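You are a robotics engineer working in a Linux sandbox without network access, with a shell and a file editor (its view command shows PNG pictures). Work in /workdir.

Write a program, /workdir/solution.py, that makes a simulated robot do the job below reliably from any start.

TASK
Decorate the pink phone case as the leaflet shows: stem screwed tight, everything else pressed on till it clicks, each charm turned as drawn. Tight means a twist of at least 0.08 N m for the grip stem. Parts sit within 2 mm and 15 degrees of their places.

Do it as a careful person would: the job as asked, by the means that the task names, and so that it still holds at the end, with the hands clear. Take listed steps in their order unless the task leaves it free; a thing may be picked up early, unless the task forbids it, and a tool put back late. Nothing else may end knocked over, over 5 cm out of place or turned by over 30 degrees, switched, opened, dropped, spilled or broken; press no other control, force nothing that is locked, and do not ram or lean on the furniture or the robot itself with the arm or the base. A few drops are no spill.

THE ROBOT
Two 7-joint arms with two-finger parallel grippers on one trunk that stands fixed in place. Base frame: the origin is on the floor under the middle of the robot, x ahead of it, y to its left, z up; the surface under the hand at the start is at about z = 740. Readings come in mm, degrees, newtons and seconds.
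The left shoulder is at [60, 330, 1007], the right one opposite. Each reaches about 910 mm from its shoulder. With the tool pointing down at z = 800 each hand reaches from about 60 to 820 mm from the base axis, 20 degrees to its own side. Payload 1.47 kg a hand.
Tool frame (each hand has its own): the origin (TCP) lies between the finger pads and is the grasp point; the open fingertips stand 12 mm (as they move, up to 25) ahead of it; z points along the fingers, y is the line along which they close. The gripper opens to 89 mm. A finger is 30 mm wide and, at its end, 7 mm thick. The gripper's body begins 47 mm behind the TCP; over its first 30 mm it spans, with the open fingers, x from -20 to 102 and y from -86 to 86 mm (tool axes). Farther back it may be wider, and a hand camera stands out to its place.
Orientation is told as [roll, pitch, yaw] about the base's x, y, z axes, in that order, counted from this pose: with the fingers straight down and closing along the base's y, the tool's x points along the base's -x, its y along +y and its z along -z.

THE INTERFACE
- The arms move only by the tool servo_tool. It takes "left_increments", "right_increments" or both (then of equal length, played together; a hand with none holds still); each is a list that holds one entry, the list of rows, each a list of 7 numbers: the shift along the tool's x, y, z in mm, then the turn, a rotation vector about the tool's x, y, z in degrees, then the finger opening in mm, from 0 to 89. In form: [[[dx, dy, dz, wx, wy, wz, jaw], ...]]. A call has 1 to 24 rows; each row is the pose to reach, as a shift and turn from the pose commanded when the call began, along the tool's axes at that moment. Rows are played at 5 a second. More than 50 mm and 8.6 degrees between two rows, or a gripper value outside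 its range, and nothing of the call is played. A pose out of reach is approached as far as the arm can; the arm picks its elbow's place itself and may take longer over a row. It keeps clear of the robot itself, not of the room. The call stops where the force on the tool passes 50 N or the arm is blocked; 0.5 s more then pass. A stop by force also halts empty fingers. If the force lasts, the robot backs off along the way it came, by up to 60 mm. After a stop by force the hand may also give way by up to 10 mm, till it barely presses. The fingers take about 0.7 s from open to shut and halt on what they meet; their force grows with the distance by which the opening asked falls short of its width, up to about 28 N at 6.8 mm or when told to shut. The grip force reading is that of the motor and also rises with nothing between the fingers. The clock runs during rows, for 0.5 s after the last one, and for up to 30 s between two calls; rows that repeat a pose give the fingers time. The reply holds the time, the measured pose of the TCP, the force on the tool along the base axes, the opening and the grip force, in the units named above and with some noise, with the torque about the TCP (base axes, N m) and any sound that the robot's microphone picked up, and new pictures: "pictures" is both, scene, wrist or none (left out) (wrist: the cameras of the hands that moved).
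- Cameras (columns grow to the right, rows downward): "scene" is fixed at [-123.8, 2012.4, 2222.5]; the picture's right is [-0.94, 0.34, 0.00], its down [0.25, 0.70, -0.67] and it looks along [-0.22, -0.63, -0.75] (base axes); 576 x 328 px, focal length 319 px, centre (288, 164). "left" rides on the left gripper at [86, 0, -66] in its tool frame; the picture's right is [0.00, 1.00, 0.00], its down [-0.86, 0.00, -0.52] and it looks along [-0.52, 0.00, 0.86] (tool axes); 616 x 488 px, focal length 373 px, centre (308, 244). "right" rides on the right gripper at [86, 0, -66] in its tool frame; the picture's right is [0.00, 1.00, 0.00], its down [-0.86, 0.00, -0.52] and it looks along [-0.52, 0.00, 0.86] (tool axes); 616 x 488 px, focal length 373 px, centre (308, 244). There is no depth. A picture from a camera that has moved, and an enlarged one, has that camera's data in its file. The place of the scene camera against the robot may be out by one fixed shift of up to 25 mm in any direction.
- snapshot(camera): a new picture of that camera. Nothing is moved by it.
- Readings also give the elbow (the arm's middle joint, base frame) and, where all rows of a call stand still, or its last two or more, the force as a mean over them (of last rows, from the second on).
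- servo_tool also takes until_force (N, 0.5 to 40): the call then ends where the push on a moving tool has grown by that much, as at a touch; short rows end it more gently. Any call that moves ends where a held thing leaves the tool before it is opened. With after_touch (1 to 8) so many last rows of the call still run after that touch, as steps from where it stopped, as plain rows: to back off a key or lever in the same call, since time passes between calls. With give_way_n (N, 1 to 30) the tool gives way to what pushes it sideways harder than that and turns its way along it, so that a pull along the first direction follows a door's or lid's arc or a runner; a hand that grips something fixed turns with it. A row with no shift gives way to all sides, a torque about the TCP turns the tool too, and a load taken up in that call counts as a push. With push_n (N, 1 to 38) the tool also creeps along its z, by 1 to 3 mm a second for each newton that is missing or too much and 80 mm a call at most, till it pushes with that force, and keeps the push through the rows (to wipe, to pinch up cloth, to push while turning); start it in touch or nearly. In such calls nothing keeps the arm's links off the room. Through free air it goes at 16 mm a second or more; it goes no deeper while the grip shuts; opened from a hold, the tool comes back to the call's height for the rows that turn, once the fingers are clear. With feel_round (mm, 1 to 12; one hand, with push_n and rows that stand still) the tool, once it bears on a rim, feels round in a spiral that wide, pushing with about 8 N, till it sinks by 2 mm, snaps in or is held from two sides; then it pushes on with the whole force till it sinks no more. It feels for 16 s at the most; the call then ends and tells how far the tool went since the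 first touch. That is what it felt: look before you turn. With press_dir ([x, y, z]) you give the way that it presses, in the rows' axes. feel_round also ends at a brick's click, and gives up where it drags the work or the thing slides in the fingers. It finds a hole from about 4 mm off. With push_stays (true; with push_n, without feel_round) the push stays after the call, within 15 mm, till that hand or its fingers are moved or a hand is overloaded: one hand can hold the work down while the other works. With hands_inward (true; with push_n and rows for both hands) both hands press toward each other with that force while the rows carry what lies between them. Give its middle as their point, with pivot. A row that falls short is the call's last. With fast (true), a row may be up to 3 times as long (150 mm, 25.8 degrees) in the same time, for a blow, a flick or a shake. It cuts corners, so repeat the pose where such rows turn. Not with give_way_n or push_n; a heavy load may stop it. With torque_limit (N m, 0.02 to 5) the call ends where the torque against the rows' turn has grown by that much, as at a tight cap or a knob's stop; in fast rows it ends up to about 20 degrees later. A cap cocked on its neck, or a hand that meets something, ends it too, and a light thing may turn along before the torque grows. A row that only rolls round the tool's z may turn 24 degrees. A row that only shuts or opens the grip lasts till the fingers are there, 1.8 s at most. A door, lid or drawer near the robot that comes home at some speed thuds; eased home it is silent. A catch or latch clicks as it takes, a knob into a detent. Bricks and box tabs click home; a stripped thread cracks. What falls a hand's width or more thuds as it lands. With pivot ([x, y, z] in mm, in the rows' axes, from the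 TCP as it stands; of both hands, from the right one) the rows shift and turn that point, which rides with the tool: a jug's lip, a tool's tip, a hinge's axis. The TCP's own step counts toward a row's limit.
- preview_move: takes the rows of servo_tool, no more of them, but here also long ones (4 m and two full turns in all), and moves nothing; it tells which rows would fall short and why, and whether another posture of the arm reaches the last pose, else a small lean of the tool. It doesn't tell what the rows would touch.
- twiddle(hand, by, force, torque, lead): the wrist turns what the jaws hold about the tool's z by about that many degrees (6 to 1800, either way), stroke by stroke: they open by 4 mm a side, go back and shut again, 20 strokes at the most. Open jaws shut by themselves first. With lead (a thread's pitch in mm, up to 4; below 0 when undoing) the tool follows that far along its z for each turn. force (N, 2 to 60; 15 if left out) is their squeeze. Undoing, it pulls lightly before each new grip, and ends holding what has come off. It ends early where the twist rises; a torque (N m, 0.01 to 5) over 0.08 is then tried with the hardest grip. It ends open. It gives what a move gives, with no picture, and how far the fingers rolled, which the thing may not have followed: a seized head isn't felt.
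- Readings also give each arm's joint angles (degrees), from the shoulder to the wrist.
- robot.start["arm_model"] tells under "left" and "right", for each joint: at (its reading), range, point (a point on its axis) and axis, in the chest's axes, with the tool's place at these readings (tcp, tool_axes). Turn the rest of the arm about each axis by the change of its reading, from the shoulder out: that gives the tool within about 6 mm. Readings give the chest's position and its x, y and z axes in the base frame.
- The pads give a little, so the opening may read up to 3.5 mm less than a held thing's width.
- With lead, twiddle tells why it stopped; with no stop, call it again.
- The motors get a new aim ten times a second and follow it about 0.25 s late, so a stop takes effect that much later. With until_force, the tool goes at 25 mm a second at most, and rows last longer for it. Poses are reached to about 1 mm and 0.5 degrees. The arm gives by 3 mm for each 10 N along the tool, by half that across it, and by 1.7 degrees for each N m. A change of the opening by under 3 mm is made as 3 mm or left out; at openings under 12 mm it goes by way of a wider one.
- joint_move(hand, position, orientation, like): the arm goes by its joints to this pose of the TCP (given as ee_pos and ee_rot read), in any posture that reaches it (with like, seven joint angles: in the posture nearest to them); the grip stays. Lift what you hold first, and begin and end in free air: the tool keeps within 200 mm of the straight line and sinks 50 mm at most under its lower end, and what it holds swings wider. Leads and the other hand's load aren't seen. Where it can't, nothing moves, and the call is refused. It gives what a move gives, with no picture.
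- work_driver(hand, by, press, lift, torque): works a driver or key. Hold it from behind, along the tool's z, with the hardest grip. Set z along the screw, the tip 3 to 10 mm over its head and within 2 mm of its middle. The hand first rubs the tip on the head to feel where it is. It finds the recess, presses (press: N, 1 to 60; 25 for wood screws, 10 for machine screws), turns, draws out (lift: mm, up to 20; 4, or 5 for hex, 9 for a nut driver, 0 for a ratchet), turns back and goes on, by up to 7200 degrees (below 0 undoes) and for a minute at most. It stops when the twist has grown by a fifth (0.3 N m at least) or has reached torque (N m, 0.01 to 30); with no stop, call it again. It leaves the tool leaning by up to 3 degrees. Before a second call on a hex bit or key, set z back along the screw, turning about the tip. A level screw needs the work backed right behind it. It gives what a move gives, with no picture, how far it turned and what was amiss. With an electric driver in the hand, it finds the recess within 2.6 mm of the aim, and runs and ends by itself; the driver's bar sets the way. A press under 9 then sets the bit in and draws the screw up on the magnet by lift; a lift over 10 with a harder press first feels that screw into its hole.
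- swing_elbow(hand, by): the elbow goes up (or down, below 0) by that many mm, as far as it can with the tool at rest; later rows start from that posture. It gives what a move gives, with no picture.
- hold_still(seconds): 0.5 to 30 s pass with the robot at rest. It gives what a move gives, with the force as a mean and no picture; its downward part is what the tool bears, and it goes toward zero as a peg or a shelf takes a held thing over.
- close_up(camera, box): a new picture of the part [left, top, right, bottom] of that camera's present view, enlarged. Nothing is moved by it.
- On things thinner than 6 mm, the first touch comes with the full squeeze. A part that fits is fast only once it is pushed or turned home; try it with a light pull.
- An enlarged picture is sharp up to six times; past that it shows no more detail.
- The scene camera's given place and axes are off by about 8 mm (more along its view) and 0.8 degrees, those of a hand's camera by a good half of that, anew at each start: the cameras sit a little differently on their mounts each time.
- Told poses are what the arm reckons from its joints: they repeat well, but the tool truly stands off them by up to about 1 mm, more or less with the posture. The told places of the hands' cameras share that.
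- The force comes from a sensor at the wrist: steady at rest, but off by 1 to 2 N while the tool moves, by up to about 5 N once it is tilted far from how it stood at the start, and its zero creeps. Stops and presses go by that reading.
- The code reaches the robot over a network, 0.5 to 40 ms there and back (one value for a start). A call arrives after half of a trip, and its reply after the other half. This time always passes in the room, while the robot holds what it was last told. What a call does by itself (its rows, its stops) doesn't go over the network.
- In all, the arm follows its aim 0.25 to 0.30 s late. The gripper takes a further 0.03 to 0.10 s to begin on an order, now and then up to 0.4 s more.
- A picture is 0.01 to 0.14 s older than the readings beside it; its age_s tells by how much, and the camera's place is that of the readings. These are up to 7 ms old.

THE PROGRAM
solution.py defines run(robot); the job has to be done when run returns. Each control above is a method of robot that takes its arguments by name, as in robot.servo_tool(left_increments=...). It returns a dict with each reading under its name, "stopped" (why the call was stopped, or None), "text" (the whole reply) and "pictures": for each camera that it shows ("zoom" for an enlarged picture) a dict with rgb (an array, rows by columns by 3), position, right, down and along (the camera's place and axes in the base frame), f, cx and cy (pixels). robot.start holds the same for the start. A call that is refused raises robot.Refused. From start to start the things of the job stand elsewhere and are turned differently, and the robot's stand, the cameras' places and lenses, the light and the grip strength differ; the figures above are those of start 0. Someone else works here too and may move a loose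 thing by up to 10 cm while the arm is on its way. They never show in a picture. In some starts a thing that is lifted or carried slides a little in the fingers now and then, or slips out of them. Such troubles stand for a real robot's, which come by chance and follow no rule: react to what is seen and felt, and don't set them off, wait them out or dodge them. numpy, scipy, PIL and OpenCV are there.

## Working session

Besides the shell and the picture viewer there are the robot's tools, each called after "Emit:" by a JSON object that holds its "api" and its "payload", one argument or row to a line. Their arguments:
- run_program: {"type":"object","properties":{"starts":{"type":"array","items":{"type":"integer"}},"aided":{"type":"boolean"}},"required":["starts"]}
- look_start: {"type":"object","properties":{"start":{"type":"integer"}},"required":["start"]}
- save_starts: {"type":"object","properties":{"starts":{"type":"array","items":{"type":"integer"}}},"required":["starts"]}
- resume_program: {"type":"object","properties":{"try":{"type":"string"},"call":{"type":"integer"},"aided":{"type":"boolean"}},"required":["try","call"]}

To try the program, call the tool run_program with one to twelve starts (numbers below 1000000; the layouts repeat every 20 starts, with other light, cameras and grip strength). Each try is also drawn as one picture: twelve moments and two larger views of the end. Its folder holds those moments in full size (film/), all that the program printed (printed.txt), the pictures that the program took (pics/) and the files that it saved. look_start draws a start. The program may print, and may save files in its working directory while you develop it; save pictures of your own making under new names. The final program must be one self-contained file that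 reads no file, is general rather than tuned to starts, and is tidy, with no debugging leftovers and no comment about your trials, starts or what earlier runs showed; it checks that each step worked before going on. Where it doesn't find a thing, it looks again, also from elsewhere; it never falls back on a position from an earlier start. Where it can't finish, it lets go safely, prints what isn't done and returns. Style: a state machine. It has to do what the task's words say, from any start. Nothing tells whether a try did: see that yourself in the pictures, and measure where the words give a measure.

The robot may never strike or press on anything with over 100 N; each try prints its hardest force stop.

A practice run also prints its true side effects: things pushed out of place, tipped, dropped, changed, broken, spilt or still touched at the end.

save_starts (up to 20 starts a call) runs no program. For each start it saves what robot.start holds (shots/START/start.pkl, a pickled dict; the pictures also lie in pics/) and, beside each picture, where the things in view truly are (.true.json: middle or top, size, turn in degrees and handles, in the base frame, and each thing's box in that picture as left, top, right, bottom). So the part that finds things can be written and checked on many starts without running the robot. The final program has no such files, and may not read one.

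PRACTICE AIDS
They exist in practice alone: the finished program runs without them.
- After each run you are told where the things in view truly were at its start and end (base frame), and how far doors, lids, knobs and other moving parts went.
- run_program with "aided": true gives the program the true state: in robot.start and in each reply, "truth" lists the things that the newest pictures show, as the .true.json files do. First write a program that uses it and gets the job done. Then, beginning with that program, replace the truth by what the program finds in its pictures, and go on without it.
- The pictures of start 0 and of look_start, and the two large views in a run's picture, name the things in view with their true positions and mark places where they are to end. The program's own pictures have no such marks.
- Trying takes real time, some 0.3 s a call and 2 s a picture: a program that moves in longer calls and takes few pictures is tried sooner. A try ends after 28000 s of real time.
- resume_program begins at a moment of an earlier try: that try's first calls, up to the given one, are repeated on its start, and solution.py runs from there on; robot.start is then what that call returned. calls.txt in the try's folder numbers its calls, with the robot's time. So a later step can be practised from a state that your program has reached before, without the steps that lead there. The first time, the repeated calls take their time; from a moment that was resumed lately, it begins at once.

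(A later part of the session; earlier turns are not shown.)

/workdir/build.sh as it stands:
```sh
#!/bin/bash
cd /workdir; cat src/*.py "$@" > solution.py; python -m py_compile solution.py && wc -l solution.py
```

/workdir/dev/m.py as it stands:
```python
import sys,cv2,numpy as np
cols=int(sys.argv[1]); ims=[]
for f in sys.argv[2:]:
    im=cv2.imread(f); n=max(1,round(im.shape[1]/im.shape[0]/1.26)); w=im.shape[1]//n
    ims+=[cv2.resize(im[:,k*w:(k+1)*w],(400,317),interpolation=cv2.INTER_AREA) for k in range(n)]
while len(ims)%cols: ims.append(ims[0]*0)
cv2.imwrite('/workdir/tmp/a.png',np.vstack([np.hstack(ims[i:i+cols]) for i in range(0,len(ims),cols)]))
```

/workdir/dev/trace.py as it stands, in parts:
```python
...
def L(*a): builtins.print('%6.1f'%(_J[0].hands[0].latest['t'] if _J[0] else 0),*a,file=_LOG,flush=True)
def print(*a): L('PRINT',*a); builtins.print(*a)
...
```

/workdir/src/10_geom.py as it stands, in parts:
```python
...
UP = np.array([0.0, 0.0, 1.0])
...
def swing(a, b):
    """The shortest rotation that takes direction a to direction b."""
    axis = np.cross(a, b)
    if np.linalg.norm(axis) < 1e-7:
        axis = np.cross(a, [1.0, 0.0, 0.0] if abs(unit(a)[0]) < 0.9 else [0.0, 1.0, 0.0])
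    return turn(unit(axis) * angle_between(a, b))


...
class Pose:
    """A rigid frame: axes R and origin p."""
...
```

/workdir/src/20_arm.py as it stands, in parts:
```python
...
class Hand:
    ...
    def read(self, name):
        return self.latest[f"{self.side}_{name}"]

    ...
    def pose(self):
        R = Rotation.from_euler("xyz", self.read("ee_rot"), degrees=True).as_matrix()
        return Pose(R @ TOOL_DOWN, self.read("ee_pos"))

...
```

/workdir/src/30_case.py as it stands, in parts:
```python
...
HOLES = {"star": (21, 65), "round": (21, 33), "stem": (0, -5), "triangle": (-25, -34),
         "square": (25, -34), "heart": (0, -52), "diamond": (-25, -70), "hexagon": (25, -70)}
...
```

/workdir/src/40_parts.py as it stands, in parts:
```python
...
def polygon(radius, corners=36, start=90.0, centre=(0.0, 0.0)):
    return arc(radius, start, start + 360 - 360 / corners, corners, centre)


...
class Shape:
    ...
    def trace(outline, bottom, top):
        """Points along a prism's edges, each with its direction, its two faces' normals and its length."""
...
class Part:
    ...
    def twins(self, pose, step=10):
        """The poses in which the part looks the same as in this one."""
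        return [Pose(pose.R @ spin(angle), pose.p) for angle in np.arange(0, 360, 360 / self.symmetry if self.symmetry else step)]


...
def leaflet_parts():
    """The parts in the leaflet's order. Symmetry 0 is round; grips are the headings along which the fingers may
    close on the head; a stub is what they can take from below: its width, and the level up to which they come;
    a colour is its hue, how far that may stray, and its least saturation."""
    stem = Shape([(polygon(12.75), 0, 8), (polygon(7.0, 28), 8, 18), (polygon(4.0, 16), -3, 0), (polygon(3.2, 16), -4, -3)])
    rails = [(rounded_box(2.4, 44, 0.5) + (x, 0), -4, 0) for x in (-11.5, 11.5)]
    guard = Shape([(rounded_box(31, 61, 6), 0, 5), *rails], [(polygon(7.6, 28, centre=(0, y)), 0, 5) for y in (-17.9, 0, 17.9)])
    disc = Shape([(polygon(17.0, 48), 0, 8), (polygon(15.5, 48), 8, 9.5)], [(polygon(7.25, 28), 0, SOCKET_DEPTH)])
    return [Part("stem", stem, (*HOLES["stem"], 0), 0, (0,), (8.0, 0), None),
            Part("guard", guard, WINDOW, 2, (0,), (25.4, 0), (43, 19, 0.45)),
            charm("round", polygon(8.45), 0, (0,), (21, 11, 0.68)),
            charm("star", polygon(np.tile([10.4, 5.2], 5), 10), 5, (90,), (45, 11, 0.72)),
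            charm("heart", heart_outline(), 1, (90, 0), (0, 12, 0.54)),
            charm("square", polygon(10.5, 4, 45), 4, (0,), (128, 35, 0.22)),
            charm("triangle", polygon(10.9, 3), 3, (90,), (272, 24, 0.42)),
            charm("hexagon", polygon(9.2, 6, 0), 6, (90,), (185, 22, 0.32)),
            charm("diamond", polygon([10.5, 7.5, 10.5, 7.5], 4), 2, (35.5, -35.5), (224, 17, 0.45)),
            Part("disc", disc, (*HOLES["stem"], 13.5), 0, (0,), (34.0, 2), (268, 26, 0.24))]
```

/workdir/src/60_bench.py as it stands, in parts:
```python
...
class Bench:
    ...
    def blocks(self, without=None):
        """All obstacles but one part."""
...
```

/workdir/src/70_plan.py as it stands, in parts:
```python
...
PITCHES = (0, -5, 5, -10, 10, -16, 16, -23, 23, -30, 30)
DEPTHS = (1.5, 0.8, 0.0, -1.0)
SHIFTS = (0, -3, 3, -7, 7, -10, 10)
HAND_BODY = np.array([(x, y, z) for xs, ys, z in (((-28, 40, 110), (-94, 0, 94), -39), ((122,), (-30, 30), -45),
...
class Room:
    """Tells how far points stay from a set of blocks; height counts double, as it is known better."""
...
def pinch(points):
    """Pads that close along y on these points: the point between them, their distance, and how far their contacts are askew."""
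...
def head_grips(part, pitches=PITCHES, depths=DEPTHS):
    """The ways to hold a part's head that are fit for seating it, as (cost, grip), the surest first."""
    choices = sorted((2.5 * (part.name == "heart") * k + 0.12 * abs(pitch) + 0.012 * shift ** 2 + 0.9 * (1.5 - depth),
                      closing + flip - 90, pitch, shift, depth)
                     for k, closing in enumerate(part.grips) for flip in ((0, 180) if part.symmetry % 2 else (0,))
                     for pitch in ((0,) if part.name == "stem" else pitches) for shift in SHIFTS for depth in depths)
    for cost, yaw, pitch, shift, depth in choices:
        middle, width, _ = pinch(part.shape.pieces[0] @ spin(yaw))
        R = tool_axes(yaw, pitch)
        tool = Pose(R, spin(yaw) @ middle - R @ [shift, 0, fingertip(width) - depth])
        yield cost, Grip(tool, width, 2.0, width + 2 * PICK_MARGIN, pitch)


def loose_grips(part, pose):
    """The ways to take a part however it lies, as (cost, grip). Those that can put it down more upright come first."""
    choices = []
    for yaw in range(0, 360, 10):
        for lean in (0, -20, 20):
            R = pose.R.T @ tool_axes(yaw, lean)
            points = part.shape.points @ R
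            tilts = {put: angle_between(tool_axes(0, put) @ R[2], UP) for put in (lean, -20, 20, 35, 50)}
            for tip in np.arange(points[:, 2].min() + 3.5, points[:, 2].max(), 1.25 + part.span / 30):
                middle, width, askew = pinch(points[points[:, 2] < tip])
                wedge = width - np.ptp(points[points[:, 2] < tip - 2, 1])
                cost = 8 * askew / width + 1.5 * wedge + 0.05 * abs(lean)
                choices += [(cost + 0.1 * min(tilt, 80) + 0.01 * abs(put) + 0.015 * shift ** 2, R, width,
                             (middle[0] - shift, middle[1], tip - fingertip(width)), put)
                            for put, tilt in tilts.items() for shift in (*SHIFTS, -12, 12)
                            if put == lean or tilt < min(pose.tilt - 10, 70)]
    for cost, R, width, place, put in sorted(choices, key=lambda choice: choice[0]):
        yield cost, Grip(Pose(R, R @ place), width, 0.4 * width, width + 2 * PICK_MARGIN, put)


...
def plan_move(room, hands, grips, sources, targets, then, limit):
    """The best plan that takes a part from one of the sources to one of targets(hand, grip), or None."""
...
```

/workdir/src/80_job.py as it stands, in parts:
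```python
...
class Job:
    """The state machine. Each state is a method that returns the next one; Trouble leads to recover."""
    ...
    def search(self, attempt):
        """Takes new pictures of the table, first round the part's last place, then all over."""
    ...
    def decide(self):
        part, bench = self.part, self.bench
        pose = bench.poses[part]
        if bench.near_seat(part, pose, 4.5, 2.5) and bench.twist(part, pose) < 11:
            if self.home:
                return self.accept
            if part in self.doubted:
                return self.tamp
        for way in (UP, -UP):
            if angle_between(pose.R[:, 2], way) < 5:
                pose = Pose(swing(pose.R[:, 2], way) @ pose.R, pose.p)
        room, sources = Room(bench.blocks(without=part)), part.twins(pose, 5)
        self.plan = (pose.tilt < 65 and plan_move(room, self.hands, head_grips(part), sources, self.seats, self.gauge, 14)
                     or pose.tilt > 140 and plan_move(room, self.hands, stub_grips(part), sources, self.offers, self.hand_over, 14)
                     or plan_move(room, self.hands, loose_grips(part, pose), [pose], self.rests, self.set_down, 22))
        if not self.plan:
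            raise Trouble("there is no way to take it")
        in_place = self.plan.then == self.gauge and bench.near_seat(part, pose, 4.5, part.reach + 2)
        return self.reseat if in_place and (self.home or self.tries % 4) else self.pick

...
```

```bash
cd /workdir && python - <<'EOF'
p='src/70_plan.py'; s=open(p).read()
s=s.replace('''def loose_grips(part, pose):
    """The ways to take a part however it lies, as (cost, grip). Those that can put it down more upright come first."""
    choices = []
''','''def loose_grips(part, pose, attempt):
    """The ways to take a part however it lies, as (cost, grip). Those that can put it down right side up come first;
    their order varies more with each attempt."""
    choices, dice = [], np.random.default_rng(attempt)
''')
s=s.replace('''    for yaw in range(0, 360, 10):
        for lean in (0, -20, 20):
''','''    for yaw in range(0, 360, 10):
        whim = dice.uniform(0, min(attempt / 3, 4))
        for lean in (0, -20, 20):
''')
s=s.replace('''                cost = 8 * askew / width + 1.5 * wedge + 0.05 * abs(lean)
                choices += [(cost + 0.1 * min(tilt, 80) + 0.01 * abs(put) + 0.015 * shift ** 2, R, width,''','''                cost = whim + 8 * askew / width + 1.5 * wedge + 0.05 * abs(lean)
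                choices += [(cost + (0.06 * tilt if tilt < 52 else 14) + 0.01 * abs(put) + 0.015 * shift ** 2, R, width,''')
open(p,'w').write(s)
p='src/80_job.py'; s=open(p).read()
s=s.replace("loose_grips(part, pose), [pose], self.rests, self.set_down, 22)","loose_grips(part, pose, self.tries), [pose], self.rests, self.set_down, 30)")
open(p,'w').write(s)
EOF
cat > dev/side.py <<'EOF'

# ---- dev: lay every part on its side once
_decide=Job.decide; _laid=set()
def decide(self):
    part=self.part
    if part in _laid or part.name in SKIP: return _decide(self)
    _laid.add(part); pose=self.bench.poses[part]; pose=Pose(swing(pose.R[:,2],UP)@pose.R,pose.p)
    name,part.name=part.name,'x'; grips=list(head_grips(part,(-26,-23),(1.5,))); part.name=name
    for c,g in grips: g.lean=50
    self.plan=plan_move(Room(self.bench.blocks(without=part)),self.hands,grips,part.twins(pose,5),self.rests,self.set_down,30)
    L('PRINT','x: LAY' if self.plan else 'x: NOLAY')
    return self.pick if self.plan else _decide(self)
Job.decide=decide
EOF
cat > tmp/opt.py <<'EOF'
SEED=0; SKIP=('guard','disc'); SPEED=(60,200); TILT=8
EOF
timeout 560 python tmp/plan_t.py 1 | grep -E "T 90|T120"; ./build.sh dev/trace.py dev/side.py tmp/opt.py
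```

```text
stem     T120 h11.8: | r set_ p50 lean19->T50 w26 1s | r set_ p50 lean19->T51 w20 1s | l set_ p50 lean19->T50 w20 1s | r set_ p50 lean19->T50 w26 1s
stem     T 90 h12.7: | r set_ p35 lean19->T35 w26 2s | r set_ p50 lean19->T48 w25 2s | l set_ p50 lean0->T51 w23 2s | r set_ p50 lean0->T40 w26 3s
guard    T 90 h15.5: | l set_ p50 lean0->T40 w61 2s | l set_ p50 lean0->T40 w61 1s | l set_ p50 lean19->T20 w61 1s | r set_ p50 lean19->T20 w61 2s
guard    T 90 h30.5: | r set_ p50 lean19->T20 w31 5s | l set_ p50 lean0->T40 w31 6s | l set_ p50 lean19->T20 w31 4s | r set_ p50 lean19->T20 w31 4s
round    T 90 h8.4: | l set_ p-20 lean19->T50 w17 1s | l set_ p50 lean19->T48 w16 1s | r set_ p0 lean0->T90 w13 1s | l set_ p-20 lean19->T50 w17 2s
star     T 90 h8.5: | r set_ p35 lean19->T39 w21 1s | l set_ p50 lean19->T23 w4 1s | r set_ p0 lean0->T90 w8 1s | r set_ p50 lean0->T44 w21 1s
heart    T 90 h6.7: | l set_ p50 lean19->T20 w9 1s | l set_ p0 lean0->T90 w17 1s | r set_ p0 lean0->T90 w13 1s | l set_ p50 lean0->T40 w10 1s
heart    T 90 h9.3: | r set_ p50 lean0->T40 w18 1s | l set_ p0 lean0->T90 w18 3s | l set_ p20 lean19->T50 w19 1s | r set_ p50 lean0->T40 w18 2s
square   T 90 h7.6: | r set_ p50 lean0->T40 w15 1s | l set_ p50 lean0->T45 w17 1s | l set_ p20 lean19->T90 w8 2s | l set_ p50 lean0->T40 w16 2s
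square   T 90 h7.3: | l set_ p50 lean0->T40 w15 1s | r set_ p20 lean19->T50 w15 1s | l set_ p20 lean19->T50 w15 1s | l set_ p50 lean0->T40 w15 1s
triangle T 90 h5.5: | l set_ p50 lean19->T20 w4 1s | r set_ p35 lean19->T46 w6 2s | r set_ p50 lean19->T46 w9 1s | l set_ p50 lean19->T20 w8 1s
hexagon  T 90 h8.0: | r set_ p50 lean0->T42 w20 2s | l set_ p0 lean0->T90 w12 1s | r set_ p0 lean0->T90 w12 1s | r set_ p50 lean0->T42 w19 2s
diamond  T 90 h5.9: | r set_ p50 lean0->T47 w16 1s | l set_ p35 lean20->T50 w15 1s | r set_ p50 lean0->T49 w16 1s | r set_ p35 lean19->T35 w14 0s
diamond  T 90 h6.3: | r set_ p35 lean19->T35 w14 0s | l set_ p50 lean0->T50 w16 1s | r set_ p50 lean0->T48 w16 1s | r set_ p50 lean0->T47 w16 1s
disc     T 90 h17.0: | r set_ p35 lean19->T35 w34 2s | l set_ p50 lean20->T25 w35 2s | r set_ p50 lean0->T42 w35 1s | r set_ p50 lean0->T40 w34 2s
1683 solution.py
```

Emit:
{"api": "run_program", "payload": {
  "starts": [11,13],
  "aided": true
}}

```text
start 11: the program ran to its end; ended at 753 s after 441 calls; force stops 0; side effects: none; picture: runs/027_start11/film.png
truly, at the start (base frame, mm): star charm middle [499.0, 170.0, 754.0], turned -70.0 degrees; round charm middle [548.0, 170.0, 754.0], turned -90.0 degrees; triangle charm middle [558.0, -172.0, 758.0], turned -40.0 degrees; heart charm middle [492.0, -175.0, 758.0], turned -11.0 degrees; diamond charm middle [548.0, -130.0, 754.0], turned -120.0 degrees; hexagon charm middle [523.0, 220.0, 754.0], turned -75.0 degrees; camera guard middle [353.0, 76.0, 744.0], turned -111.0 degrees; grip stem middle [448.0, -130.0, 759.0], turned -90.0 degrees; pentagon charm middle [499.0, -130.0, 754.0], turned -65.0 degrees; charm case middle [488.0, 20.0, 762.0], turned -90.0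 degrees; small purple plug middle [507.0, 491.0, 744.0], turned -90.0 degrees; pocket power bank middle [623.0, 545.0, 771.0], turned -90.0 degrees; leaflet middle [739.0, -36.0, 873.0], turned -105.0 degrees; pocket power bank middle [623.0, 600.0, 771.0], turned -90.0 degrees; purple lead middle [388.0, 515.0, 742.0]
truly, at the end (base frame, mm): star charm middle [554.0, 1.0, 771.0], turned -26.0 degrees; round charm middle [521.0, 0.0, 771.0], turned -108.0 degrees; triangle charm middle [457.0, 45.0, 771.0], turned -90.0 degrees; square charm middle [454.0, -5.0, 771.0], turned -90.0 degrees; heart charm middle [436.0, 20.0, 771.0], turned -90.0 degrees; diamond charm middle [418.0, 45.0, 771.0], turned -91.0 degrees; hexagon charm middle [418.0, -5.0, 771.0], turned -90.0 degrees; camera guard middle [534.0, 40.0, 770.0], turned -90.0 degrees; grip stem middle [483.0, 21.0, 776.0], turned 105.0 degrees; grip disc middle [483.0, 21.0, 787.0], turned -112.0 degrees; oval charm middle [473.0, 220.0, 754.0], turned -65.0 degrees; pocket power bank middle [623.0, 545.0, 771.0], turned -90.0 degrees; pocket power bank middle [623.0, 600.0, 771.0], turned -90.0 degrees
star: it is not in the fingers as it should be
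The case is decorated.

start 13: the program ran to its end; ended at 685 s after 429 calls; force stops 0; side effects: none; picture: runs/027_start13/film.png
truly, at the start (base frame, mm): star charm middle [499.0, 120.0, 754.0], turned -70.0 degrees; round charm middle [548.0, 120.0, 754.0], turned -90.0 degrees; triangle charm middle [525.0, -231.0, 754.0], turned -115.0 degrees; square charm middle [448.0, 120.0, 754.0], turned -60.0 degrees; heart charm middle [491.0, -223.0, 758.0], turned 15.0 degrees; diamond charm middle [548.0, -180.0, 754.0], turned -120.0 degrees; hexagon charm middle [523.0, 170.0, 754.0], turned -75.0 degrees; camera guard middle [324.0, 14.0, 744.0], turned 106.0 degrees; grip stem middle [448.0, -180.0, 759.0], turned -90.0 degrees; grip disc middle [411.0, -266.0, 745.0], turned -118.0 degrees; oval charm middle [473.0, 170.0, 754.0], turned -65.0 degrees; pentagon charm middle [499.0, -180.0, 754.0], turned -65.0 degrees; charm case middle [488.0, -30.0, 762.0], turned -90.0 degrees; leaflet middle [766.0, 98.0, 873.0], turned -71.0 degrees; small purple plug middle [507.0, 441.0, 744.0], turned -90.0 degrees; purple lead middle [388.0, 465.0, 742.0]
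truly, at the end (base frame, mm): star charm middle [552.0, -52.0, 771.0], turned 127.0 degrees; round charm middle [521.0, -51.0, 771.0], turned -108.0 degrees; triangle charm middle [457.0, -5.0, 771.0], turned -90.0 degrees; square charm middle [454.0, -55.0, 771.0], turned -90.0 degrees; heart charm middle [436.0, -30.0, 771.0], turned -90.0 degrees; hexagon charm middle [418.0, -55.0, 771.0], turned -90.0 degrees; camera guard middle [534.0, -11.0, 770.0], turned 90.0 degrees; grip stem middle [483.0, -30.0, 776.0], turned 109.0 degrees; grip disc middle [483.0, -30.0, 787.0], turned -93.0 degrees; pentagon charm middle [499.0, -180.0, 754.0], turned -65.0 degrees
guard: the fingers did not close on it as planned
star: stopped in row 13 (left hand): the held thing left the tool; the commanded pose is now the measured one
The case is decorated.
```

```bash
cd /workdir && python dev/sum.py 027
```

```text
##### 027_start11

47.2 stem: T2 !!NOLAY r(gaug,0,0,0) =>z776 y105 T0
190.7 guard: T0 l(gaug,0,0,-0) =>z770 y-90 T0
240.2 round: T0 !!NOLAY l(gaug,0,0,0) =>z771 y-108 T0
283.4 star: T0 !!NOLAY l(gaug,90,0,-10) !!it is not in the fingers as it should be RECOVER
308.9 star: T77 T179 r(hand,15,180,-5) HAND_OVER =>z771 y-26 T0
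454.8 heart: T2 !!NOLAY r(gaug,-90,0,-0) =>z771 y-90 T0
506.0 square: T1 !!NOLAY l(gaug,0,0,-7) =>z771 y-90 T0
551.4 triangle: T2 !!NOLAY r(gaug,-90,0,-3) =>z771 y-90 T0
602.2 hexagon: T1 !!NOLAY l(gaug,90,0,-0) =>z771 y-90 T0
652.6 diamond: T1 !!NOLAY r(gaug,-36,0,0) =>z771 y-91 T0
699.7 disc: T0 l(gaug,0,0,0) =>z787 y-112 T0 FINISH !!The case is decorated.
##### 027_start13

45.5 stem: T2 !!NOLAY r(gaug,0,0,0) =>z776 y110 T0
155.5 guard: T0 r(gaug,0,0,-0) !!the fingers did not close on it as planned RECOVER
190.2 guard: T0 r(gaug,0,0,-0) =>z770 y91 T0
244.8 round: T0 !!NOLAY l(gaug,0,0,0) =>z771 y-108 T0
289.3 star: T1 !!NOLAY l(gaug,90,0,-10) !!stopped in row 13 (left hand): the held thing left the tool; the commanded pose is now the measured one RECOVER
312.4 star: T98 T29 r(gaug,-90,0,10) =>z771 y127 T0
394.3 heart: T0 !!NOLAY r(gaug,-90,0,-0) =>z771 y-90 T0
437.9 square: T0 !!NOLAY l(gaug,0,0,-7) =>z771 y-90 T0
487.4 triangle: T4 !!NOLAY r(gaug,90,0,-7) =>z771 y-90 T0
540.1 hexagon: T0 !!NOLAY l(gaug,90,0,-0) =>z771 y-90 T0
588.5 diamond: T0 !!NOLAY r(gaug,-36,0,0) =>z771 y-91 T0
634.9 disc: T0 r(gaug,0,0,0) =>z787 y-93 T0 FINISH !!The case is decorated.
```

```bash
cd /workdir && for r in 020 021 022 023 024 026 027; do python dev/sum.py $r 2>/dev/null | grep -E "star:|heart:|#####" | cut -c1-150; done; grep -n -B14 -A6 "did not close" runs/027_start13/trace.txt | cut -c1-220
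```

```text
##### 020_start1
317.6 star: T0 l(90,0,0,1.5) **pop **pop =>z772 y-90 T0
353.4 heart: T0 r(90,0,0,0.8) =>z772 y-87 T0
##### 020_start2
307.1 star: T0 l(90,0,0,1.5) =>z771 y-90 T0
339.4 heart: T23 r(270,0,10,-1.0) =>z775 y-87 T31
##### 020_start3
275.3 star: T0 l(270,0,0,1.5) =>z779 y-162 T3
308.5 heart: T0 l(270,0,0,0.8) =>z777 y-89 T3
##### 020_start9
##### 022_start1
255.9 star: T0 l(90,0,-10,1.5) =>z771 y-91 T0
292.3 heart: T0 r(90,0,0,1.5) =>z771 y-90 T0
##### 022_start2
242.4 star: T0 l(270,0,0,1.5) =>z771 y-90 T0
282.9 heart: T23 r(270,0,10,-1.0) !!the fingers did not close on it as planned RECOVER
303.7 heart: T0 r(270,0,0,1.5) =>z771 y-90 T0
##### 022_start3
261.8 star: T0 l(90,0,-10,1.5) =>z771 y-91 T0
302.6 heart: T0 l(270,0,0,1.5) !!it does not go into its seat RECOVER
353.3 heart: T1 l(90,0,0,1.5) =>z771 y-91 T0
##### 022_start9
239.8 star: T0 l(270,0,0,1.5) =>z771 y-90 T0
284.1 heart: T0 r(270,0,0,1.5) =>z771 y-90 T0
##### 023_start0
250.9 star: T0 l(90,0,-10,1.5) =>z771 y-91 T0
296.4 heart: T2 r(90,0,0,1.5) =>z771 y-90 T0
##### 023_start10
##### 023_start12
265.1 star: T0 l(90,0,0,0.8) =>z771 y-91 T0
306.8 heart: T2 r(90,0,0,1.5) !!stopped in row 8 (right hand): the held thing left the tool; the commanded pose is now the measured one RECOVER
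336.1 heart: T179 !!there is no way to take it RECOVER
358.8 heart: T179 !!there is no way to take it RECOVER
373.0 heart: T179 !!there is no way to take it RECOVER
387.5 heart: T179 !!there is no way to take it RECOVER
402.2 heart: T179 !!there is no way to take it RECOVER
416.8 heart: T179 !!there is no way to take it RECOVER
431.0 heart: T179 !!there is no way to take it RECOVER
445.4 heart: T179 !!there is no way to take it RECOVER
459.7 heart: T179 !!there is no way to take it RECOVER
474.2 heart: T179 !!there is no way to take it RECOVER FINISH !!heart, square, triangle, hexagon, diamond, disc
##### 023_start16
247.1 star: T0 l(90,0,-10,1.5) =>z771 y-91 T0
286.4 heart: T2 r(90,0,0,1.5) =>z771 y-90 T0
##### 023_start5
254.7 star: T0 l(90,0,0,0.8) =>z771 y-18 T0
292.3 heart: T2 r(90,0,0,1.5) =>z771 y-90 T0
##### 023_start6
241.0 star: T0 l(90,0,-10,1.5) =>z771 y-92 T0
284.3 heart: T0 r(90,0,0,0.8) =>z771 y-90 T0
##### 023_start7
256.9 star: T0 l(270,0,0,1.5) =>z771 y55 T0
296.0 heart: T0 r(90,0,-10,1.5) =>z771 y-89 T0
##### 023_start8
267.1 star: T0 l(90,0,-10,1.5) =>z771 y-19 T0
308.2 heart: T1 r(90,0,0,1.5) =>z771 y-90 T0
##### 024_start10
310.5 star: T0 l(90,0,-10,1.5) =>z771 y-164 T0
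352.2 heart: T0 r(90,0,0,0.8) =>z771 y-90 T0
##### 024_start12
271.2 star: T0 l(90,0,-10,1.5) =>z771 y-91 T0
314.5 heart: T2 r(90,0,0,1.5) =>z771 y-90 T0
##### 024_start18
264.0 star: T0 l(90,10,-10,0.0) =>z771 y-90 T0
311.3 heart: T3 r(90,0,0,1.5) =>z771 y-90 T0
##### 024_start19
275.3 star: T0 l(90,0,-10,1.5) !!there is no free way RECOVER
292.5 star: T0 l(90,0,-10,1.5) =>z771 y-16 T0
332.0 heart: T30 r(0,0,10,1.5) =>z771 y-90 T0
##### 024_start4
##### 024_start7
262.6 star: T0 l(270,0,0,1.5) =>z771 y54 T0
302.1 heart: T0 r(90,0,-10,1.5) =>z771 y-90 T0
##### 026_start4
372.9 star: T0 l(gaug,-90,0,0) !!DROPPED v177 RECOVER
394.9 star: T89 NUDGE
426.0 star: T90 NUDGE
445.0 star: T89 NUDGE
466.4 star: T90 NUDGE
487.6 star: T90 NUDGE
508.2 star: T89 NUDGE
528.5 star: T89 NUDGE
551.1 star: T89 NUDGE
571.2 star: T51 NUDGE
607.6 star: T0 l(gaug,90,0,-0) =>z771 y-90 T0
651.2 heart: T0 l(gaug,-90,0,-0) !!DROPPED v148 RECOVER
691.0 heart: T30 r(set_,48,16,13) SET_DOWN
744.3 heart: T1 l(gaug,-90,0,-0) =>z771 y-91 T0
##### 026_start7
518.5 star: T1 l(gaug,-90,0,0) !!DROPPED v76 RECOVER
547.9 star: T111 T179 l(hand,45,180,-1) HAND_OVER =>z771 y-19 T0
644.5 heart: T0 r(gaug,90,0,-10) !!DROPPED v160 RECOVER
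667.0 heart: T89 NUDGE
727.0 heart: T90 NUDGE
748.5 heart: T90 NUDGE
767.4 heart: T90 NUDGE
786.9 heart: T90 NUDGE
805.5 heart: T88 NUDGE
837.8 heart: T89 NUDGE
870.5 heart: T88 NUDGE
903.7 heart: T89 NUDGE
936.9 heart: T89 NUDGE
970.2 heart: T90 NUDGE
1006.4 heart: T30 r(set_,48,23,2) SET_DOWN
1044.6 heart: T0 l(gaug,-90,0,-0) =>z771 y-90 T0
##### 027_start11
283.4 star: T0 !!NOLAY l(gaug,90,0,-10) !!it is not in the fingers as it should be RECOVER
308.9 star: T77 T179 r(hand,15,180,-5) HAND_OVER =>z771 y-26 T0
454.8 heart: T2 !!NOLAY r(gaug,-90,0,-0) =>z771 y-90 T0
##### 027_start13
289.3 star: T1 !!NOLAY l(gaug,90,0,-10) !!stopped in row 13 (left hand): the held thing left the tool; the commanded pose is now the measured one RECO
312.4 star: T98 T29 r(gaug,-90,0,10) =>z771 y127 T0
394.3 heart: T0 !!NOLAY r(gaug,-90,0,-0) =>z771 y-90 T0
84- 167.6    #80 l [261.3 -28.9 841.1] w227 E-8 F [-0.1  0.3  0. ] gap 88.9
85- 167.6  fit inspect [324.03  13.89 742.86] tilt 0.6 yaw 106.0 score 484 out 0.86 amiss 0.01 err [ 0.  -0.1 -0.6] T0
86- 167.6 == decide guard
87- 167.6  plan right (gaug,0,0,-0) w 31.0 pick [358. 144.   0.] put [497. 147.   1.] cpu 0.1
88- 167.6 == pick guard
89- 173.8    #82 l [ 340.3  400.3 1020. ] w227 E2 F [-0.1  0.2  0.2] gap 88.9
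90- 174.5    #83 l [ 340.3  400.1 1020. ] w227 E2 F [-0.2 -0.1  0.1] gap 88.9
91- 178.5    #84 r [323.5  13.6 801. ] w143 E-33 F [-0.4 -0.2 -0.1] gap 39.4
92- 180.6    #86 r [322.8  14.5 770.3] w143 E-45 F [-0.5  0.3 -0.5] gap 39.4
93- 181.5    #87 r [322.8  14.5 770.4] w143 E-44 F [-0.4  0.3 -0.4] gap 39.4
94- 182.5    #88 r [323.3  13.8 770.5] w144 E-45 F [-0.1  0.2 -0.4] gap 39.4
95- 183.4    #89 r [323.3  13.9 770.5] w144 E-45 F [-0.1  0.2 -0.5] gap 39.4
96- 184.9    #90 r [323.1  13.3 772.1] w143 E-44 F [ 0.6 -1.7  5.2] gap 0.0
97- 184.9  fit grasp [322.91  13.87 742.82] tilt 0.2 yaw -74.1 score 173 out 0.87 amiss 0.03 err [-1.1 -5.1 -0.7] T0
98: 184.9 PRINT guard: the fingers did not close on it as planned
99- 184.9 == recover guard
100- 185.7    #91 r [323.1  13.3 772.1] w143 E-44 F [0.3 0.3 0.3] gap 0.0
101- 186.8    #92 r [322.8  13.2 772.6] w143 E-44 F [-0.8 -0.8  2.5] gap 4.7 stopped in row 2 (right hand): the held thing left the tool; the commanded pose is now the measured one
102- 188.3    #93 r [322.7  13.2 784.9] w143 E-39 F [ 0.   0.2 -0.5] gap 4.7
103- 190.2    #94 r [322.9  12.9 812.8] w143 E-27 F [-0.1  0.4 -0.3] gap 4.7
104- 190.2 == find guard
```

```bash
cd /workdir && grep -n -B22 -A3 "not in the fingers" runs/027_start11/trace.txt | cut -c1-220;  grep -n -B16 -A3 "PRINT star: stopped" runs/027_start13/trace.txt | cut -c1-220; ls runs/027_start11/*star*
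```

```text
178- 283.4    #144 l [522.6  -1.  836.3] w295 E20 F [ 0.4 -0.8  0. ] gap 88.8
179- 283.4  case [489.51  20.56 769.83] moved [-0.51 -0.31  0.  ] yaw -90.23
180- 283.4  fit check [522.43  -0.74 769.82] tilt 0.9 yaw -92.8 score 43 out 0.86 amiss 0.01 err [0.4 0.2 0.8] T0
181- 283.4  TRUTH {'name': 'round charm', 'centre': [522.0, -1.0, 771.0], 'size': [17.0, 17.0, 12.0], 'yaw': -108.0, 'tilt': 0, 'foot_top_z': [765.0, 777.0]} seat [522.42  -0.57 769.83]
182- 283.4 == find star
183- 285.5    #147 l [557.9 132.9 845. ] w298 E7 F [ 0.2 -0.7  0.3] gap 88.8
184- 287.4    #149 l [439.9 132.4 845.5] w305 E3 F [ 0.4 -0.8  0.3] gap 88.8
185- 287.4  fit inspect [498.6  170.08 752.39] tilt 0.5 yaw 74.1 score 117 out 0.75 amiss 0.01 err [0.5 0.4 0.3] T0
186- 287.4 PRINT x: NOLAY
187- 287.4 == decide star
188- 287.4  plan left (gaug,90,0,-10) w 18.8 pick [401. 167.   1.] put [529. 160.   1.] cpu 0.6
189- 287.4 == pick star
190- 293.8    #151 l [507.  163.7 810.4] w166 E18 F [ 0.1 -0.9  0.4] gap 26.8
191- 295.9    #153 l [506.  164.2 780.2] w166 E21 F [ 0.1 -0.7  0.3] gap 26.8
192- 297.3    #154 l [506.1 164.2 780.2] w166 E21 F [ 0.2 -0.7  0.4] gap 18.9
193- 297.3  fit grasp [498.6  170.59 752.38] tilt 0.0 yaw 145.9 score 61 out 0.86 amiss 0.03 err [ 0.2 -0.2  0.3] T0
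194- 297.3 == carry star
195- 298.7    #155 l [506.7 164.  792.6] w166 E20 F [ 0.1 -0.7  0.2] gap 18.9
196- 302.9    #156 l [560.2  -9.5 835.3] w160 E37 F [ 0.2 -0.8  0.3] gap 12.3
197- 302.9 == gauge star
198- 302.9  case [490.35  20.24 769.83] moved [ 0.85 -0.28  0.  ] yaw -90.20
199- 302.9  fit see_hold [551.64   4.59 807.47] tilt 4.8 yaw 124.1 score -95 out 0.28 amiss 0.15 err [-0.   0.1  2.5] T17
200: 302.9 PRINT star: it is not in the fingers as it should be
201- 302.9 == recover star
202- 304.0    #159 l [560.1  -9.4 835.2] w160 E37 F [ 0.2 -0.6  0.3] gap 12.3
203- 305.4    #160 l [560.1  -9.4 835.2] w160 E37 F [ 0.2 -0.7  0.3] gap 17.2
199- 289.3  TRUTH {'name': 'round charm', 'centre': [521.0, -51.0, 771.0], 'size': [17.0, 17.0, 12.0], 'yaw': -108.0, 'tilt': 0, 'foot_top_z': [765.0, 777.0]} seat [522.41 -50.19 769.45]
200- 289.3 == find star
201- 291.3    #160 l [555.8  73.1 848.6] w298 E25 F [-0.2  0.1  0.3] gap 88.9
202- 293.2    #162 l [438.5  84.6 849. ] w304 E12 F [-0.1  0.   0.2] gap 88.9
203- 293.2  fit inspect [498.67 120.21 752.26] tilt 1.0 yaw 2.1 score 139 out 0.82 amiss 0.01 err [ 0.3 -0.6  0.2] T0
204- 293.2 PRINT x: NOLAY
205- 293.2 == decide star
206- 293.2  plan left (gaug,90,0,-10) w 18.8 pick [420. 172.   1.] put [558. 164.   1.] cpu 0.5
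207- 293.2 == pick star
208- 299.1    #164 l [507.  113.5 809.6] w172 E45 F [-0.3 -0.1  0.2] gap 26.9
209- 301.1    #166 l [506.2 113.8 779.8] w172 E51 F [-0.1 -0.3  0.3] gap 26.9
210- 302.5    #167 l [506.3 113.9 779.8] w172 E51 F [-0.2  0.   0.4] gap 18.7
211- 302.5  fit grasp [498.35 120.67 752.25] tilt 0.2 yaw 146.1 score 68 out 0.86 amiss 0.00 err [-0.  -0.1  0.2] T0
212- 302.5 == carry star
213- 303.9    #168 l [506.  114.1 791.5] w172 E49 F [0.  0.1 0. ] gap 18.7
214- 306.7    #169 l [546.4 -15.4 824. ] w167 E61 F [-0.5 -0.5  0.1] gap 0.0 stopped in row 13 (left hand): the held thing left the tool; the commanded pose is now the measured one
215: 306.7 PRINT star: stopped in row 13 (left hand): the held thing left the tool; the commanded pose is now the measured one
216- 306.7 == recover star
217- 307.5    #170 l [546.5 -14.9 823.8] w167 E62 F [-0.2 -0.2  0. ] gap 0.0
218- 308.8    #171 l [546.5 -14.9 823.8] w167 E62 F [-0.4  0.1 -0.1] gap 3.9
runs/027_start11/f150_star_inspect.jpg
runs/027_start11/f154_star_grasp.jpg
runs/027_start11/f158_star_see_hold.jpg
runs/027_start11/f176_star_inspect.jpg
runs/027_start11/f205_star_inspect.jpg
runs/027_start11/f210_star_grasp.jpg
runs/027_start11/f218_star_grasp.jpg
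runs/027_start11/f228_star_see_hold.jpg
runs/027_start11/f234_star_see_hold.jpg
runs/027_start11/f244_star_check.jpg
```

```bash
cd /workdir && cat > dev/gz.py <<'EOF'
import sys,glob,re,collections,numpy as np
Z=collections.defaultdict(list); M=[]
for f in sorted(sum((glob.glob(f'/workdir/runs/{a}*/trace.txt') for a in sys.argv[1:]),[])):
    st=part=None; first=False
    for l in open(f):
        m=re.search(r'== (\w+) ?(\w*)',l)
        if m: st,part=m[1],m[2]; first=True
        if st=='gauge' and '> touch' in l and first:
            v=[float(x) for x in re.search(r'\[(.*?)\]',l)[1].split()]; Z[part].append(round(v[2]-(4.5 if part=='disc' else 4),1)); first=False
        if ' held ' in l and 'moved' in l:
            a=[np.array([float(x) for x in g.split()]) for g in re.findall(r'\[(.*?)\]',l)]
            if np.linalg.norm(a[1])>1.6 or np.abs(a[2]).max()>3: M.append((f.split('/')[-2],st,part,a[1].round(1).tolist(),a[2].round().tolist()))
for p,z in Z.items(): print(p,sorted(z))
for m in M: print(*m)
EOF
python dev/gz.py 023 024 026 027
```

```text
stem [-0.5, -0.3, -0.2, -0.1, 0.0, 0.0, 0.1, 0.1, 0.2, 0.2, 0.2, 0.2, 0.3, 0.4, 0.5, 0.5, 0.5]
guard [-2.0, -1.8, -1.7, -1.7, -1.7, -1.5, -1.5, -1.4, -1.4, -1.4, -1.3, -1.3, -1.3, -1.2, -1.1, -0.9, -0.8]
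round [-1.7, -1.7, -1.6, -1.6, -1.5, -1.4, -1.4, -1.4, -1.3, -1.2, -1.2, -1.2, -1.1, -1.1, -1.0, 0.2]
star [-1.3, -1.3, -1.1, -0.9, -0.8, -0.7, -0.7, -0.7, -0.7, -0.7, -0.6, -0.6, -0.6, -0.5, -0.3, 0.2]
heart [-1.3, -1.1, -1.1, -0.9, -0.9, -0.8, -0.8, -0.8, -0.7, -0.7, -0.6, -0.6, -0.5, -0.5, -0.3]
square [-1.7, -1.7, -1.7, -1.7, -1.7, -1.6, -1.6, -1.5, -1.5, -1.5, -1.4, -1.4, -1.3, -1.2, -0.8]
triangle [-1.1, -1.0, -1.0, -0.9, -0.9, -0.9, -0.8, -0.7, -0.7, -0.7, -0.5, -0.4, -0.4, -0.2]
hexagon [-1.5, -1.5, -1.3, -1.2, -1.0, -0.9, -0.9, -0.9, -0.9, -0.9, -0.9, -0.8, -0.4]
diamond [-1.5, -1.4, -1.4, -1.2, -1.2, -1.1, -1.1, -0.9, -0.9, -0.9, -0.8, -0.8, -0.8, -0.5, 1.6, 1.7, 1.9, 2.1, 2.3, 2.3, 2.4, 3.6]
disc [-0.2, -0.1, 0.0, 0.1, 0.2, 0.2, 0.3, 0.3, 0.4, 0.4, 0.4, 0.4, 0.5]
023_start0 insert square [1.8, 0.3, -0.0] [-0.0, 0.0, 0.0]
023_start16 insert square [1.7, 0.3, -0.0] [-0.0, 0.0, 0.0]
023_start16 insert diamond [1.3, -0.0, 0.0] [2.0, 5.0, 4.0]
023_start16 insert diamond [-3.9, -0.1, 0.0] [0.0, -0.0, 0.0]
023_start16 insert diamond [-2.6, 0.2, -0.0] [-0.0, 0.0, -0.0]
023_start16 insert diamond [-2.2, 0.1, 0.0] [0.0, 0.0, 0.0]
023_start16 insert diamond [-2.5, 0.2, 0.0] [-0.0, -0.0, 0.0]
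023_start16 insert diamond [-2.7, 0.0, 0.0] [0.0, 0.0, -0.0]
023_start16 insert diamond [-1.8, 0.1, -0.0] [0.0, 0.0, 0.0]
023_start16 insert diamond [-2.5, 0.1, 0.0] [0.0, 0.0, 0.0]
023_start16 insert diamond [-1.8, 0.2, 0.0] [-0.0, -0.0, -0.0]
023_start16 gauge diamond [-0.3, 0.0, 0.0] [1.0, -5.0, 3.0]
023_start5 insert diamond [1.7, -0.2, 0.0] [0.0, 0.0, 0.0]
023_start6 insert square [1.6, -0.1, 0.0] [-0.0, -0.0, 0.0]
023_start6 pick diamond [-0.9, 0.9, -0.0] [-5.0, -1.0, -6.0]
023_start6 gauge diamond [0.4, -1.1, 0.1] [2.0, 3.0, 5.0]
023_start7 insert square [1.7, 0.2, 0.0] [-0.0, 0.0, 0.0]
023_start7 gauge triangle [-1.9, -0.0, -0.0] [0.0, 0.0, 0.0]
023_start8 insert round [1.7, -0.2, 0.0] [-0.0, 0.0, -0.0]
023_start8 insert square [1.9, 0.2, 0.0] [-0.0, -0.0, -0.0]
024_start10 insert round [1.8, -0.2, 0.0] [1.0, 5.0, -0.0]
024_start10 insert heart [4.3, 0.1, 0.0] [-0.0, 0.0, 0.0]
024_start10 insert square [1.8, 0.0, 0.0] [-0.0, 0.0, -0.0]
024_start12 insert round [1.6, 0.1, 0.0] [0.0, 0.0, -0.0]
024_start12 insert square [1.8, 0.1, 0.0] [-0.0, 0.0, -0.0]
024_start12 pick triangle [-0.4, 0.6, -0.0] [-3.0, 1.0, -6.0]
024_start18 pick square [-0.2, 0.9, -0.0] [-3.0, 1.0, -6.0]
024_start18 pick triangle [-0.1, -0.2, -0.0] [4.0, 2.0, 5.0]
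024_start19 pick star [-0.2, -0.6, 0.0] [2.0, 3.0, 4.0]
024_start19 pick star [-0.3, 0.6, 0.0] [0.0, 1.0, 10.0]
024_start19 insert square [1.8, -0.1, 0.0] [0.0, -0.0, 0.0]
024_start19 insert diamond [0.8, -0.0, 0.0] [1.0, 4.0, 3.0]
026_start4 insert square [2.0, -0.4, 0.0] [-0.0, 0.0, 0.0]
026_start7 insert guard [1.7, 0.1, 0.0] [-0.0, 0.0, -0.0]
027_start11 insert round [1.8, 0.3, 0.0] [-0.0, -0.0, 0.0]
027_start13 insert round [1.8, 0.0, 0.0] [-0.0, -0.0, 0.0]
027_start13 insert square [1.6, -0.2, 0.0] [-0.0, 0.0, 0.0]
027_start13 insert hexagon [1.7, -0.3, 0.0] [-0.0, -0.0, 0.0]
```

```bash
cd /workdir && sed -n 104,135p runs/027_start13/trace.txt | cut -c1-200; ls runs/027_start13/*guard*; python dev/m.py 3 runs/027_start13/f0*guard_*.jpg runs/027_start13/f10*guard_*.jpg
```

```text
 190.2 == find guard
 193.8    #95 r [ 340.3 -399.9 1020.6] w143 E-1 F [ 0.  -0.1 -0.6] gap 88.9
 194.5    #96 r [ 340.2 -399.6 1020.4] w143 E-1 F [-0.1 -0.2 -0.5] gap 88.9
 197.7    #97 l [281.3  70.  835.8] w238 E-51 F [-0.2  0.1  0.1] gap 88.9
 199.5    #99 l [281.6 -47.5 834.9] w248 E26 F [-0.1  0.1 -0.1] gap 88.9
 199.5  fit inspect [323.74  19.03 743.07] tilt 0.3 yaw 106.7 score 494 out 0.91 amiss 0.02 err [-0.3  0.  -0.4] T0
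 199.5 == decide guard
 199.5  plan right (gaug,0,0,-0) w 31.0 pick [362. 144.   0.] put [497. 147.   1.] cpu 0.1
 199.5 == pick guard
 204.6    #101 l [ 341.1  400.3 1019.9] w248 E-13 F [-0.2 -0.3  0.1] gap 88.9
 205.4    #102 l [ 339.7  400.3 1019.5] w248 E-1 F [-0.3  0.1  0.1] gap 88.9
 209.2    #103 r [323.4  18.4 798.5] w143 E-38 F [-0.2  0.4 -0.3] gap 38.6
 210.1    #104 r [323.3  18.2 799.7] w144 E-36 F [ 0.   0.4 -0.3] gap 38.6
 212.2    #106 r [322.4  19.  769.7] w144 E-48 F [-0.2  0.2 -0.4] gap 38.6
 213.1    #107 r [322.5  19.1 770. ] w144 E-48 F [-0.3  0.2 -0.3] gap 38.6
 214.4    #108 r [322.5  19.1 769.9] w144 E-48 F [-0.1  0.3 -0.5] gap 30.8
 214.4  fit grasp [322.7   19.36 743.03] tilt 0.1 yaw -73.5 score 179 out 0.86 amiss 0.01 err [-0.3  0.4 -0.5] T0
 214.4 == carry guard
 215.8    #109 r [322.5  18.8 781.8] w144 E-44 F [ 0.   0.4 -0.7] gap 30.8
 221.2    #110 r [534.3 -10.8 841.9] w146 E-44 F [ 0.1  0.  -0.5] gap 30.8
 221.2 == gauge guard
 221.2  case [488.   -29.57 768.31] moved [-0.15  0.59  0.  ] yaw -89.41
 221.2  fit see_hold [534.34 -10.49 815.01] tilt 0.1 yaw -89.4 score 172 out 0.84 amiss 0.01 err [-0.7  0.5 -1.5] T0
 221.2  held [-0.06 -0.31 26.89] moved [-0.32 -0.12  0.02] turn [-0.  0. -0.]
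 223.7    #113 r [534.3  -4.7 805.9] w146 E-51 F [ 0.   0.  -0.1] gap 30.8
 226.2    #114 r [534.   -4.5 798.4] w146 E-52 F [0.2 0.1 0.1] gap 30.8 stopped in row 10 (right hand): UF
 226.2  > touch  [-0.2  5.5  3.2] 
 227.3    #115 r [534.1  -4.5 808.5] w146 E-52 F [-0.2 -0.2 -0.6] gap 30.8
 228.3    #116 r [534.8  -9.9 824.4] w147 E-50 F [-0.2  0.2 -0.3] gap 30.8
 228.3 == insert guard
 228.3  case [487.7  -29.78 768.31] moved [-0.33 -0.13  0.  ] yaw -89.32
 228.3  fit see_hold [535.33  -9.61 798.28] tilt 0.2 yaw -89.0 score 127 out 0.73 amiss 0.02 err [-0.7  0.4 -0.2] T0
runs/027_start13/f081_guard_inspect.jpg
runs/027_start13/f090_guard_grasp.jpg
runs/027_start13/f100_guard_inspect.jpg
runs/027_start13/f108_guard_grasp.jpg
runs/027_start13/f112_guard_see_hold.jpg
runs/027_start13/f118_guard_see_hold.jpg
runs/027_start13/f129_guard_check.jpg
```

View /workdir/tmp/a.png

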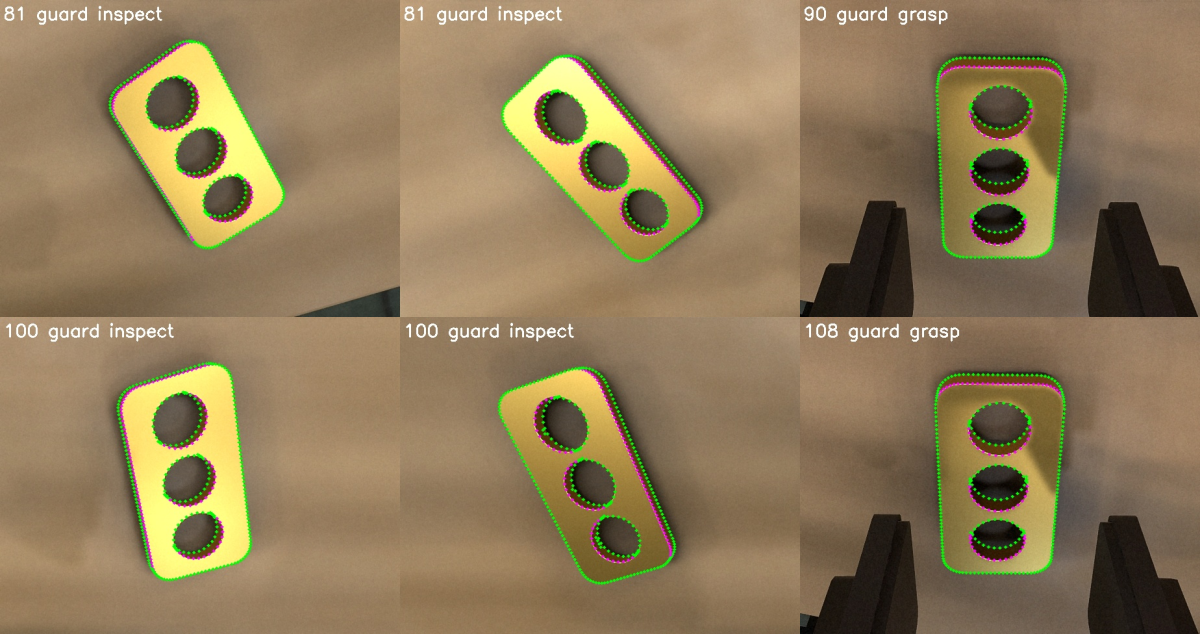

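```bash
cd /workdir
python - <<'EOF'
p='src/70_plan.py'; s=open(p).read()
s=s.replace("DEPTHS = (1.5, 0.8, 0.0, -1.0)","DEPTHS = (1.5, 0.8, 0.0, -0.8)")
a=s.index('    choices = sorted((2.5 * (part.name == "heart")'); b=s.index('    for cost, yaw, pitch, shift, depth in choices:')
s=s[:a]+'''    choices = sorted((2.5 * (part.name == "heart") * k + 0.12 * abs(pitch) + 0.02 * shift ** 2 + 1.2 * (1.5 - depth),
                      closing + flip - 90, pitch, shift, depth)
                     for k, (closing, play) in enumerate(part.grips) for flip in ((0, 180) if part.symmetry % 2 else (0,))
                     for pitch in ((0,) if part.name == "stem" else pitches) for shift in SHIFTS if abs(shift) <= play
                     for depth in depths if part.waist + depth > 3)
'''+s[b:]
s=s.replace("SHIFTS = (0, -3, 3, -7, 7, -10, 10)","SHIFTS = (0, -4, 4, -7, 7, -10, 10)")
s=s.replace("points[:, 2].min() + 3.5,","points[:, 2].min() + 4.5,").replace("pinch(points[points[:, 2] < tip])","pinch(points[points[:, 2] < tip - 1])").replace("points[:, 2] < tip - 2, 1]","points[:, 2] < tip - 3, 1]")
open(p,'w').write(s)
p='src/40_parts.py'; s=open(p).read()
s=s.replace('(*HOLES["stem"], 0), 0, (0,),','(*HOLES["stem"], 0), 0, [(0, 10)],').replace("WINDOW, 2, (0,),","WINDOW, 2, [(0, 10)],").replace("polygon(8.45), 0, (0,),","polygon(8.45), 0, [(0, 10)],")
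s=s.replace("10), 5, (90,),","10), 5, [(90, 4)],").replace("1, (90, 0),","1, [(90, 7), (0, 10)],").replace("45), 4, (0,),","45), 4, [(0, 10)],").replace("3), 3, (90,),","3), 3, [(90, 10)],")
s=s.replace("6, (90,),","6, [(90, 10)],").replace("(35.5, -35.5)","[(35.5, 10), (-35.5, 10)]").replace("13.5), 0, (0,),","13.5), 0, [(0, 10)],")
s=s.replace('''grips are the headings along which the fingers may
    close on the head; a stub is what they can take from below: its width, and the level up to which they come;
    a colour is its hue, how far that may stray, and its least saturation."""''','''a grip is a heading along which the fingers may
    close on the head, and how far off their middle it may lie; a stub is what they can take from below: its width, and
    the level up to which they come; a colour is its hue, how far that may stray, and its least saturation."""''')
open(p,'w').write(s)
EOF
ls shots/3/pics; python - <<'EOF'
import json
d=json.load(open('/workdir/shots/3/pics/000_scene.true.json')); print(str(d)[:900])
EOF
```

```text
000_left.json
000_left.png
000_left.true.json
000_right.json
000_right.png
000_right.true.json
000_scene.json
000_scene.png
000_scene.true.json
{'time_s': 0.0, 'things': [{'name': 'star charm', 'centre': [449.0, 270.0, 754.0], 'size': [20.0, 19.0, 12.0], 'yaw': -70.0, 'tilt': 0, 'foot_top_z': [748.0, 760.0]}, {'name': 'round charm', 'centre': [498.0, 270.0, 754.0], 'size': [17.0, 17.0, 12.0], 'yaw': -90.0, 'tilt': 0, 'foot_top_z': [748.0, 760.0]}, {'name': 'triangle charm', 'centre': [495.0, -72.0, 758.0], 'size': [18.0, 16.0, 12.0], 'yaw': 120.0, 'tilt': 0, 'foot_top_z': [752.0, 764.0], 'box': [421, 271, 429, 279]}, {'name': 'square charm', 'centre': [407.0, 274.0, 758.0], 'size': [15.0, 15.0, 12.0], 'yaw': -105.0, 'tilt': 0, 'foot_top_z':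 [752.0, 764.0]}, {'name': 'heart charm', 'centre': [423.0, -80.0, 754.0], 'size': [18.0, 17.0, 12.0], 'yaw': -50.0, 'tilt': 0, 'foot_top_z': [748.0, 760.0], 'box': [388, 273, 396, 280]}, {'name': 'diamond charm', 'centre': [498.0, -30.0, 754.0], 'size': [15.0, 21.0, 12.0], 'yaw': -120.0, 'til
```

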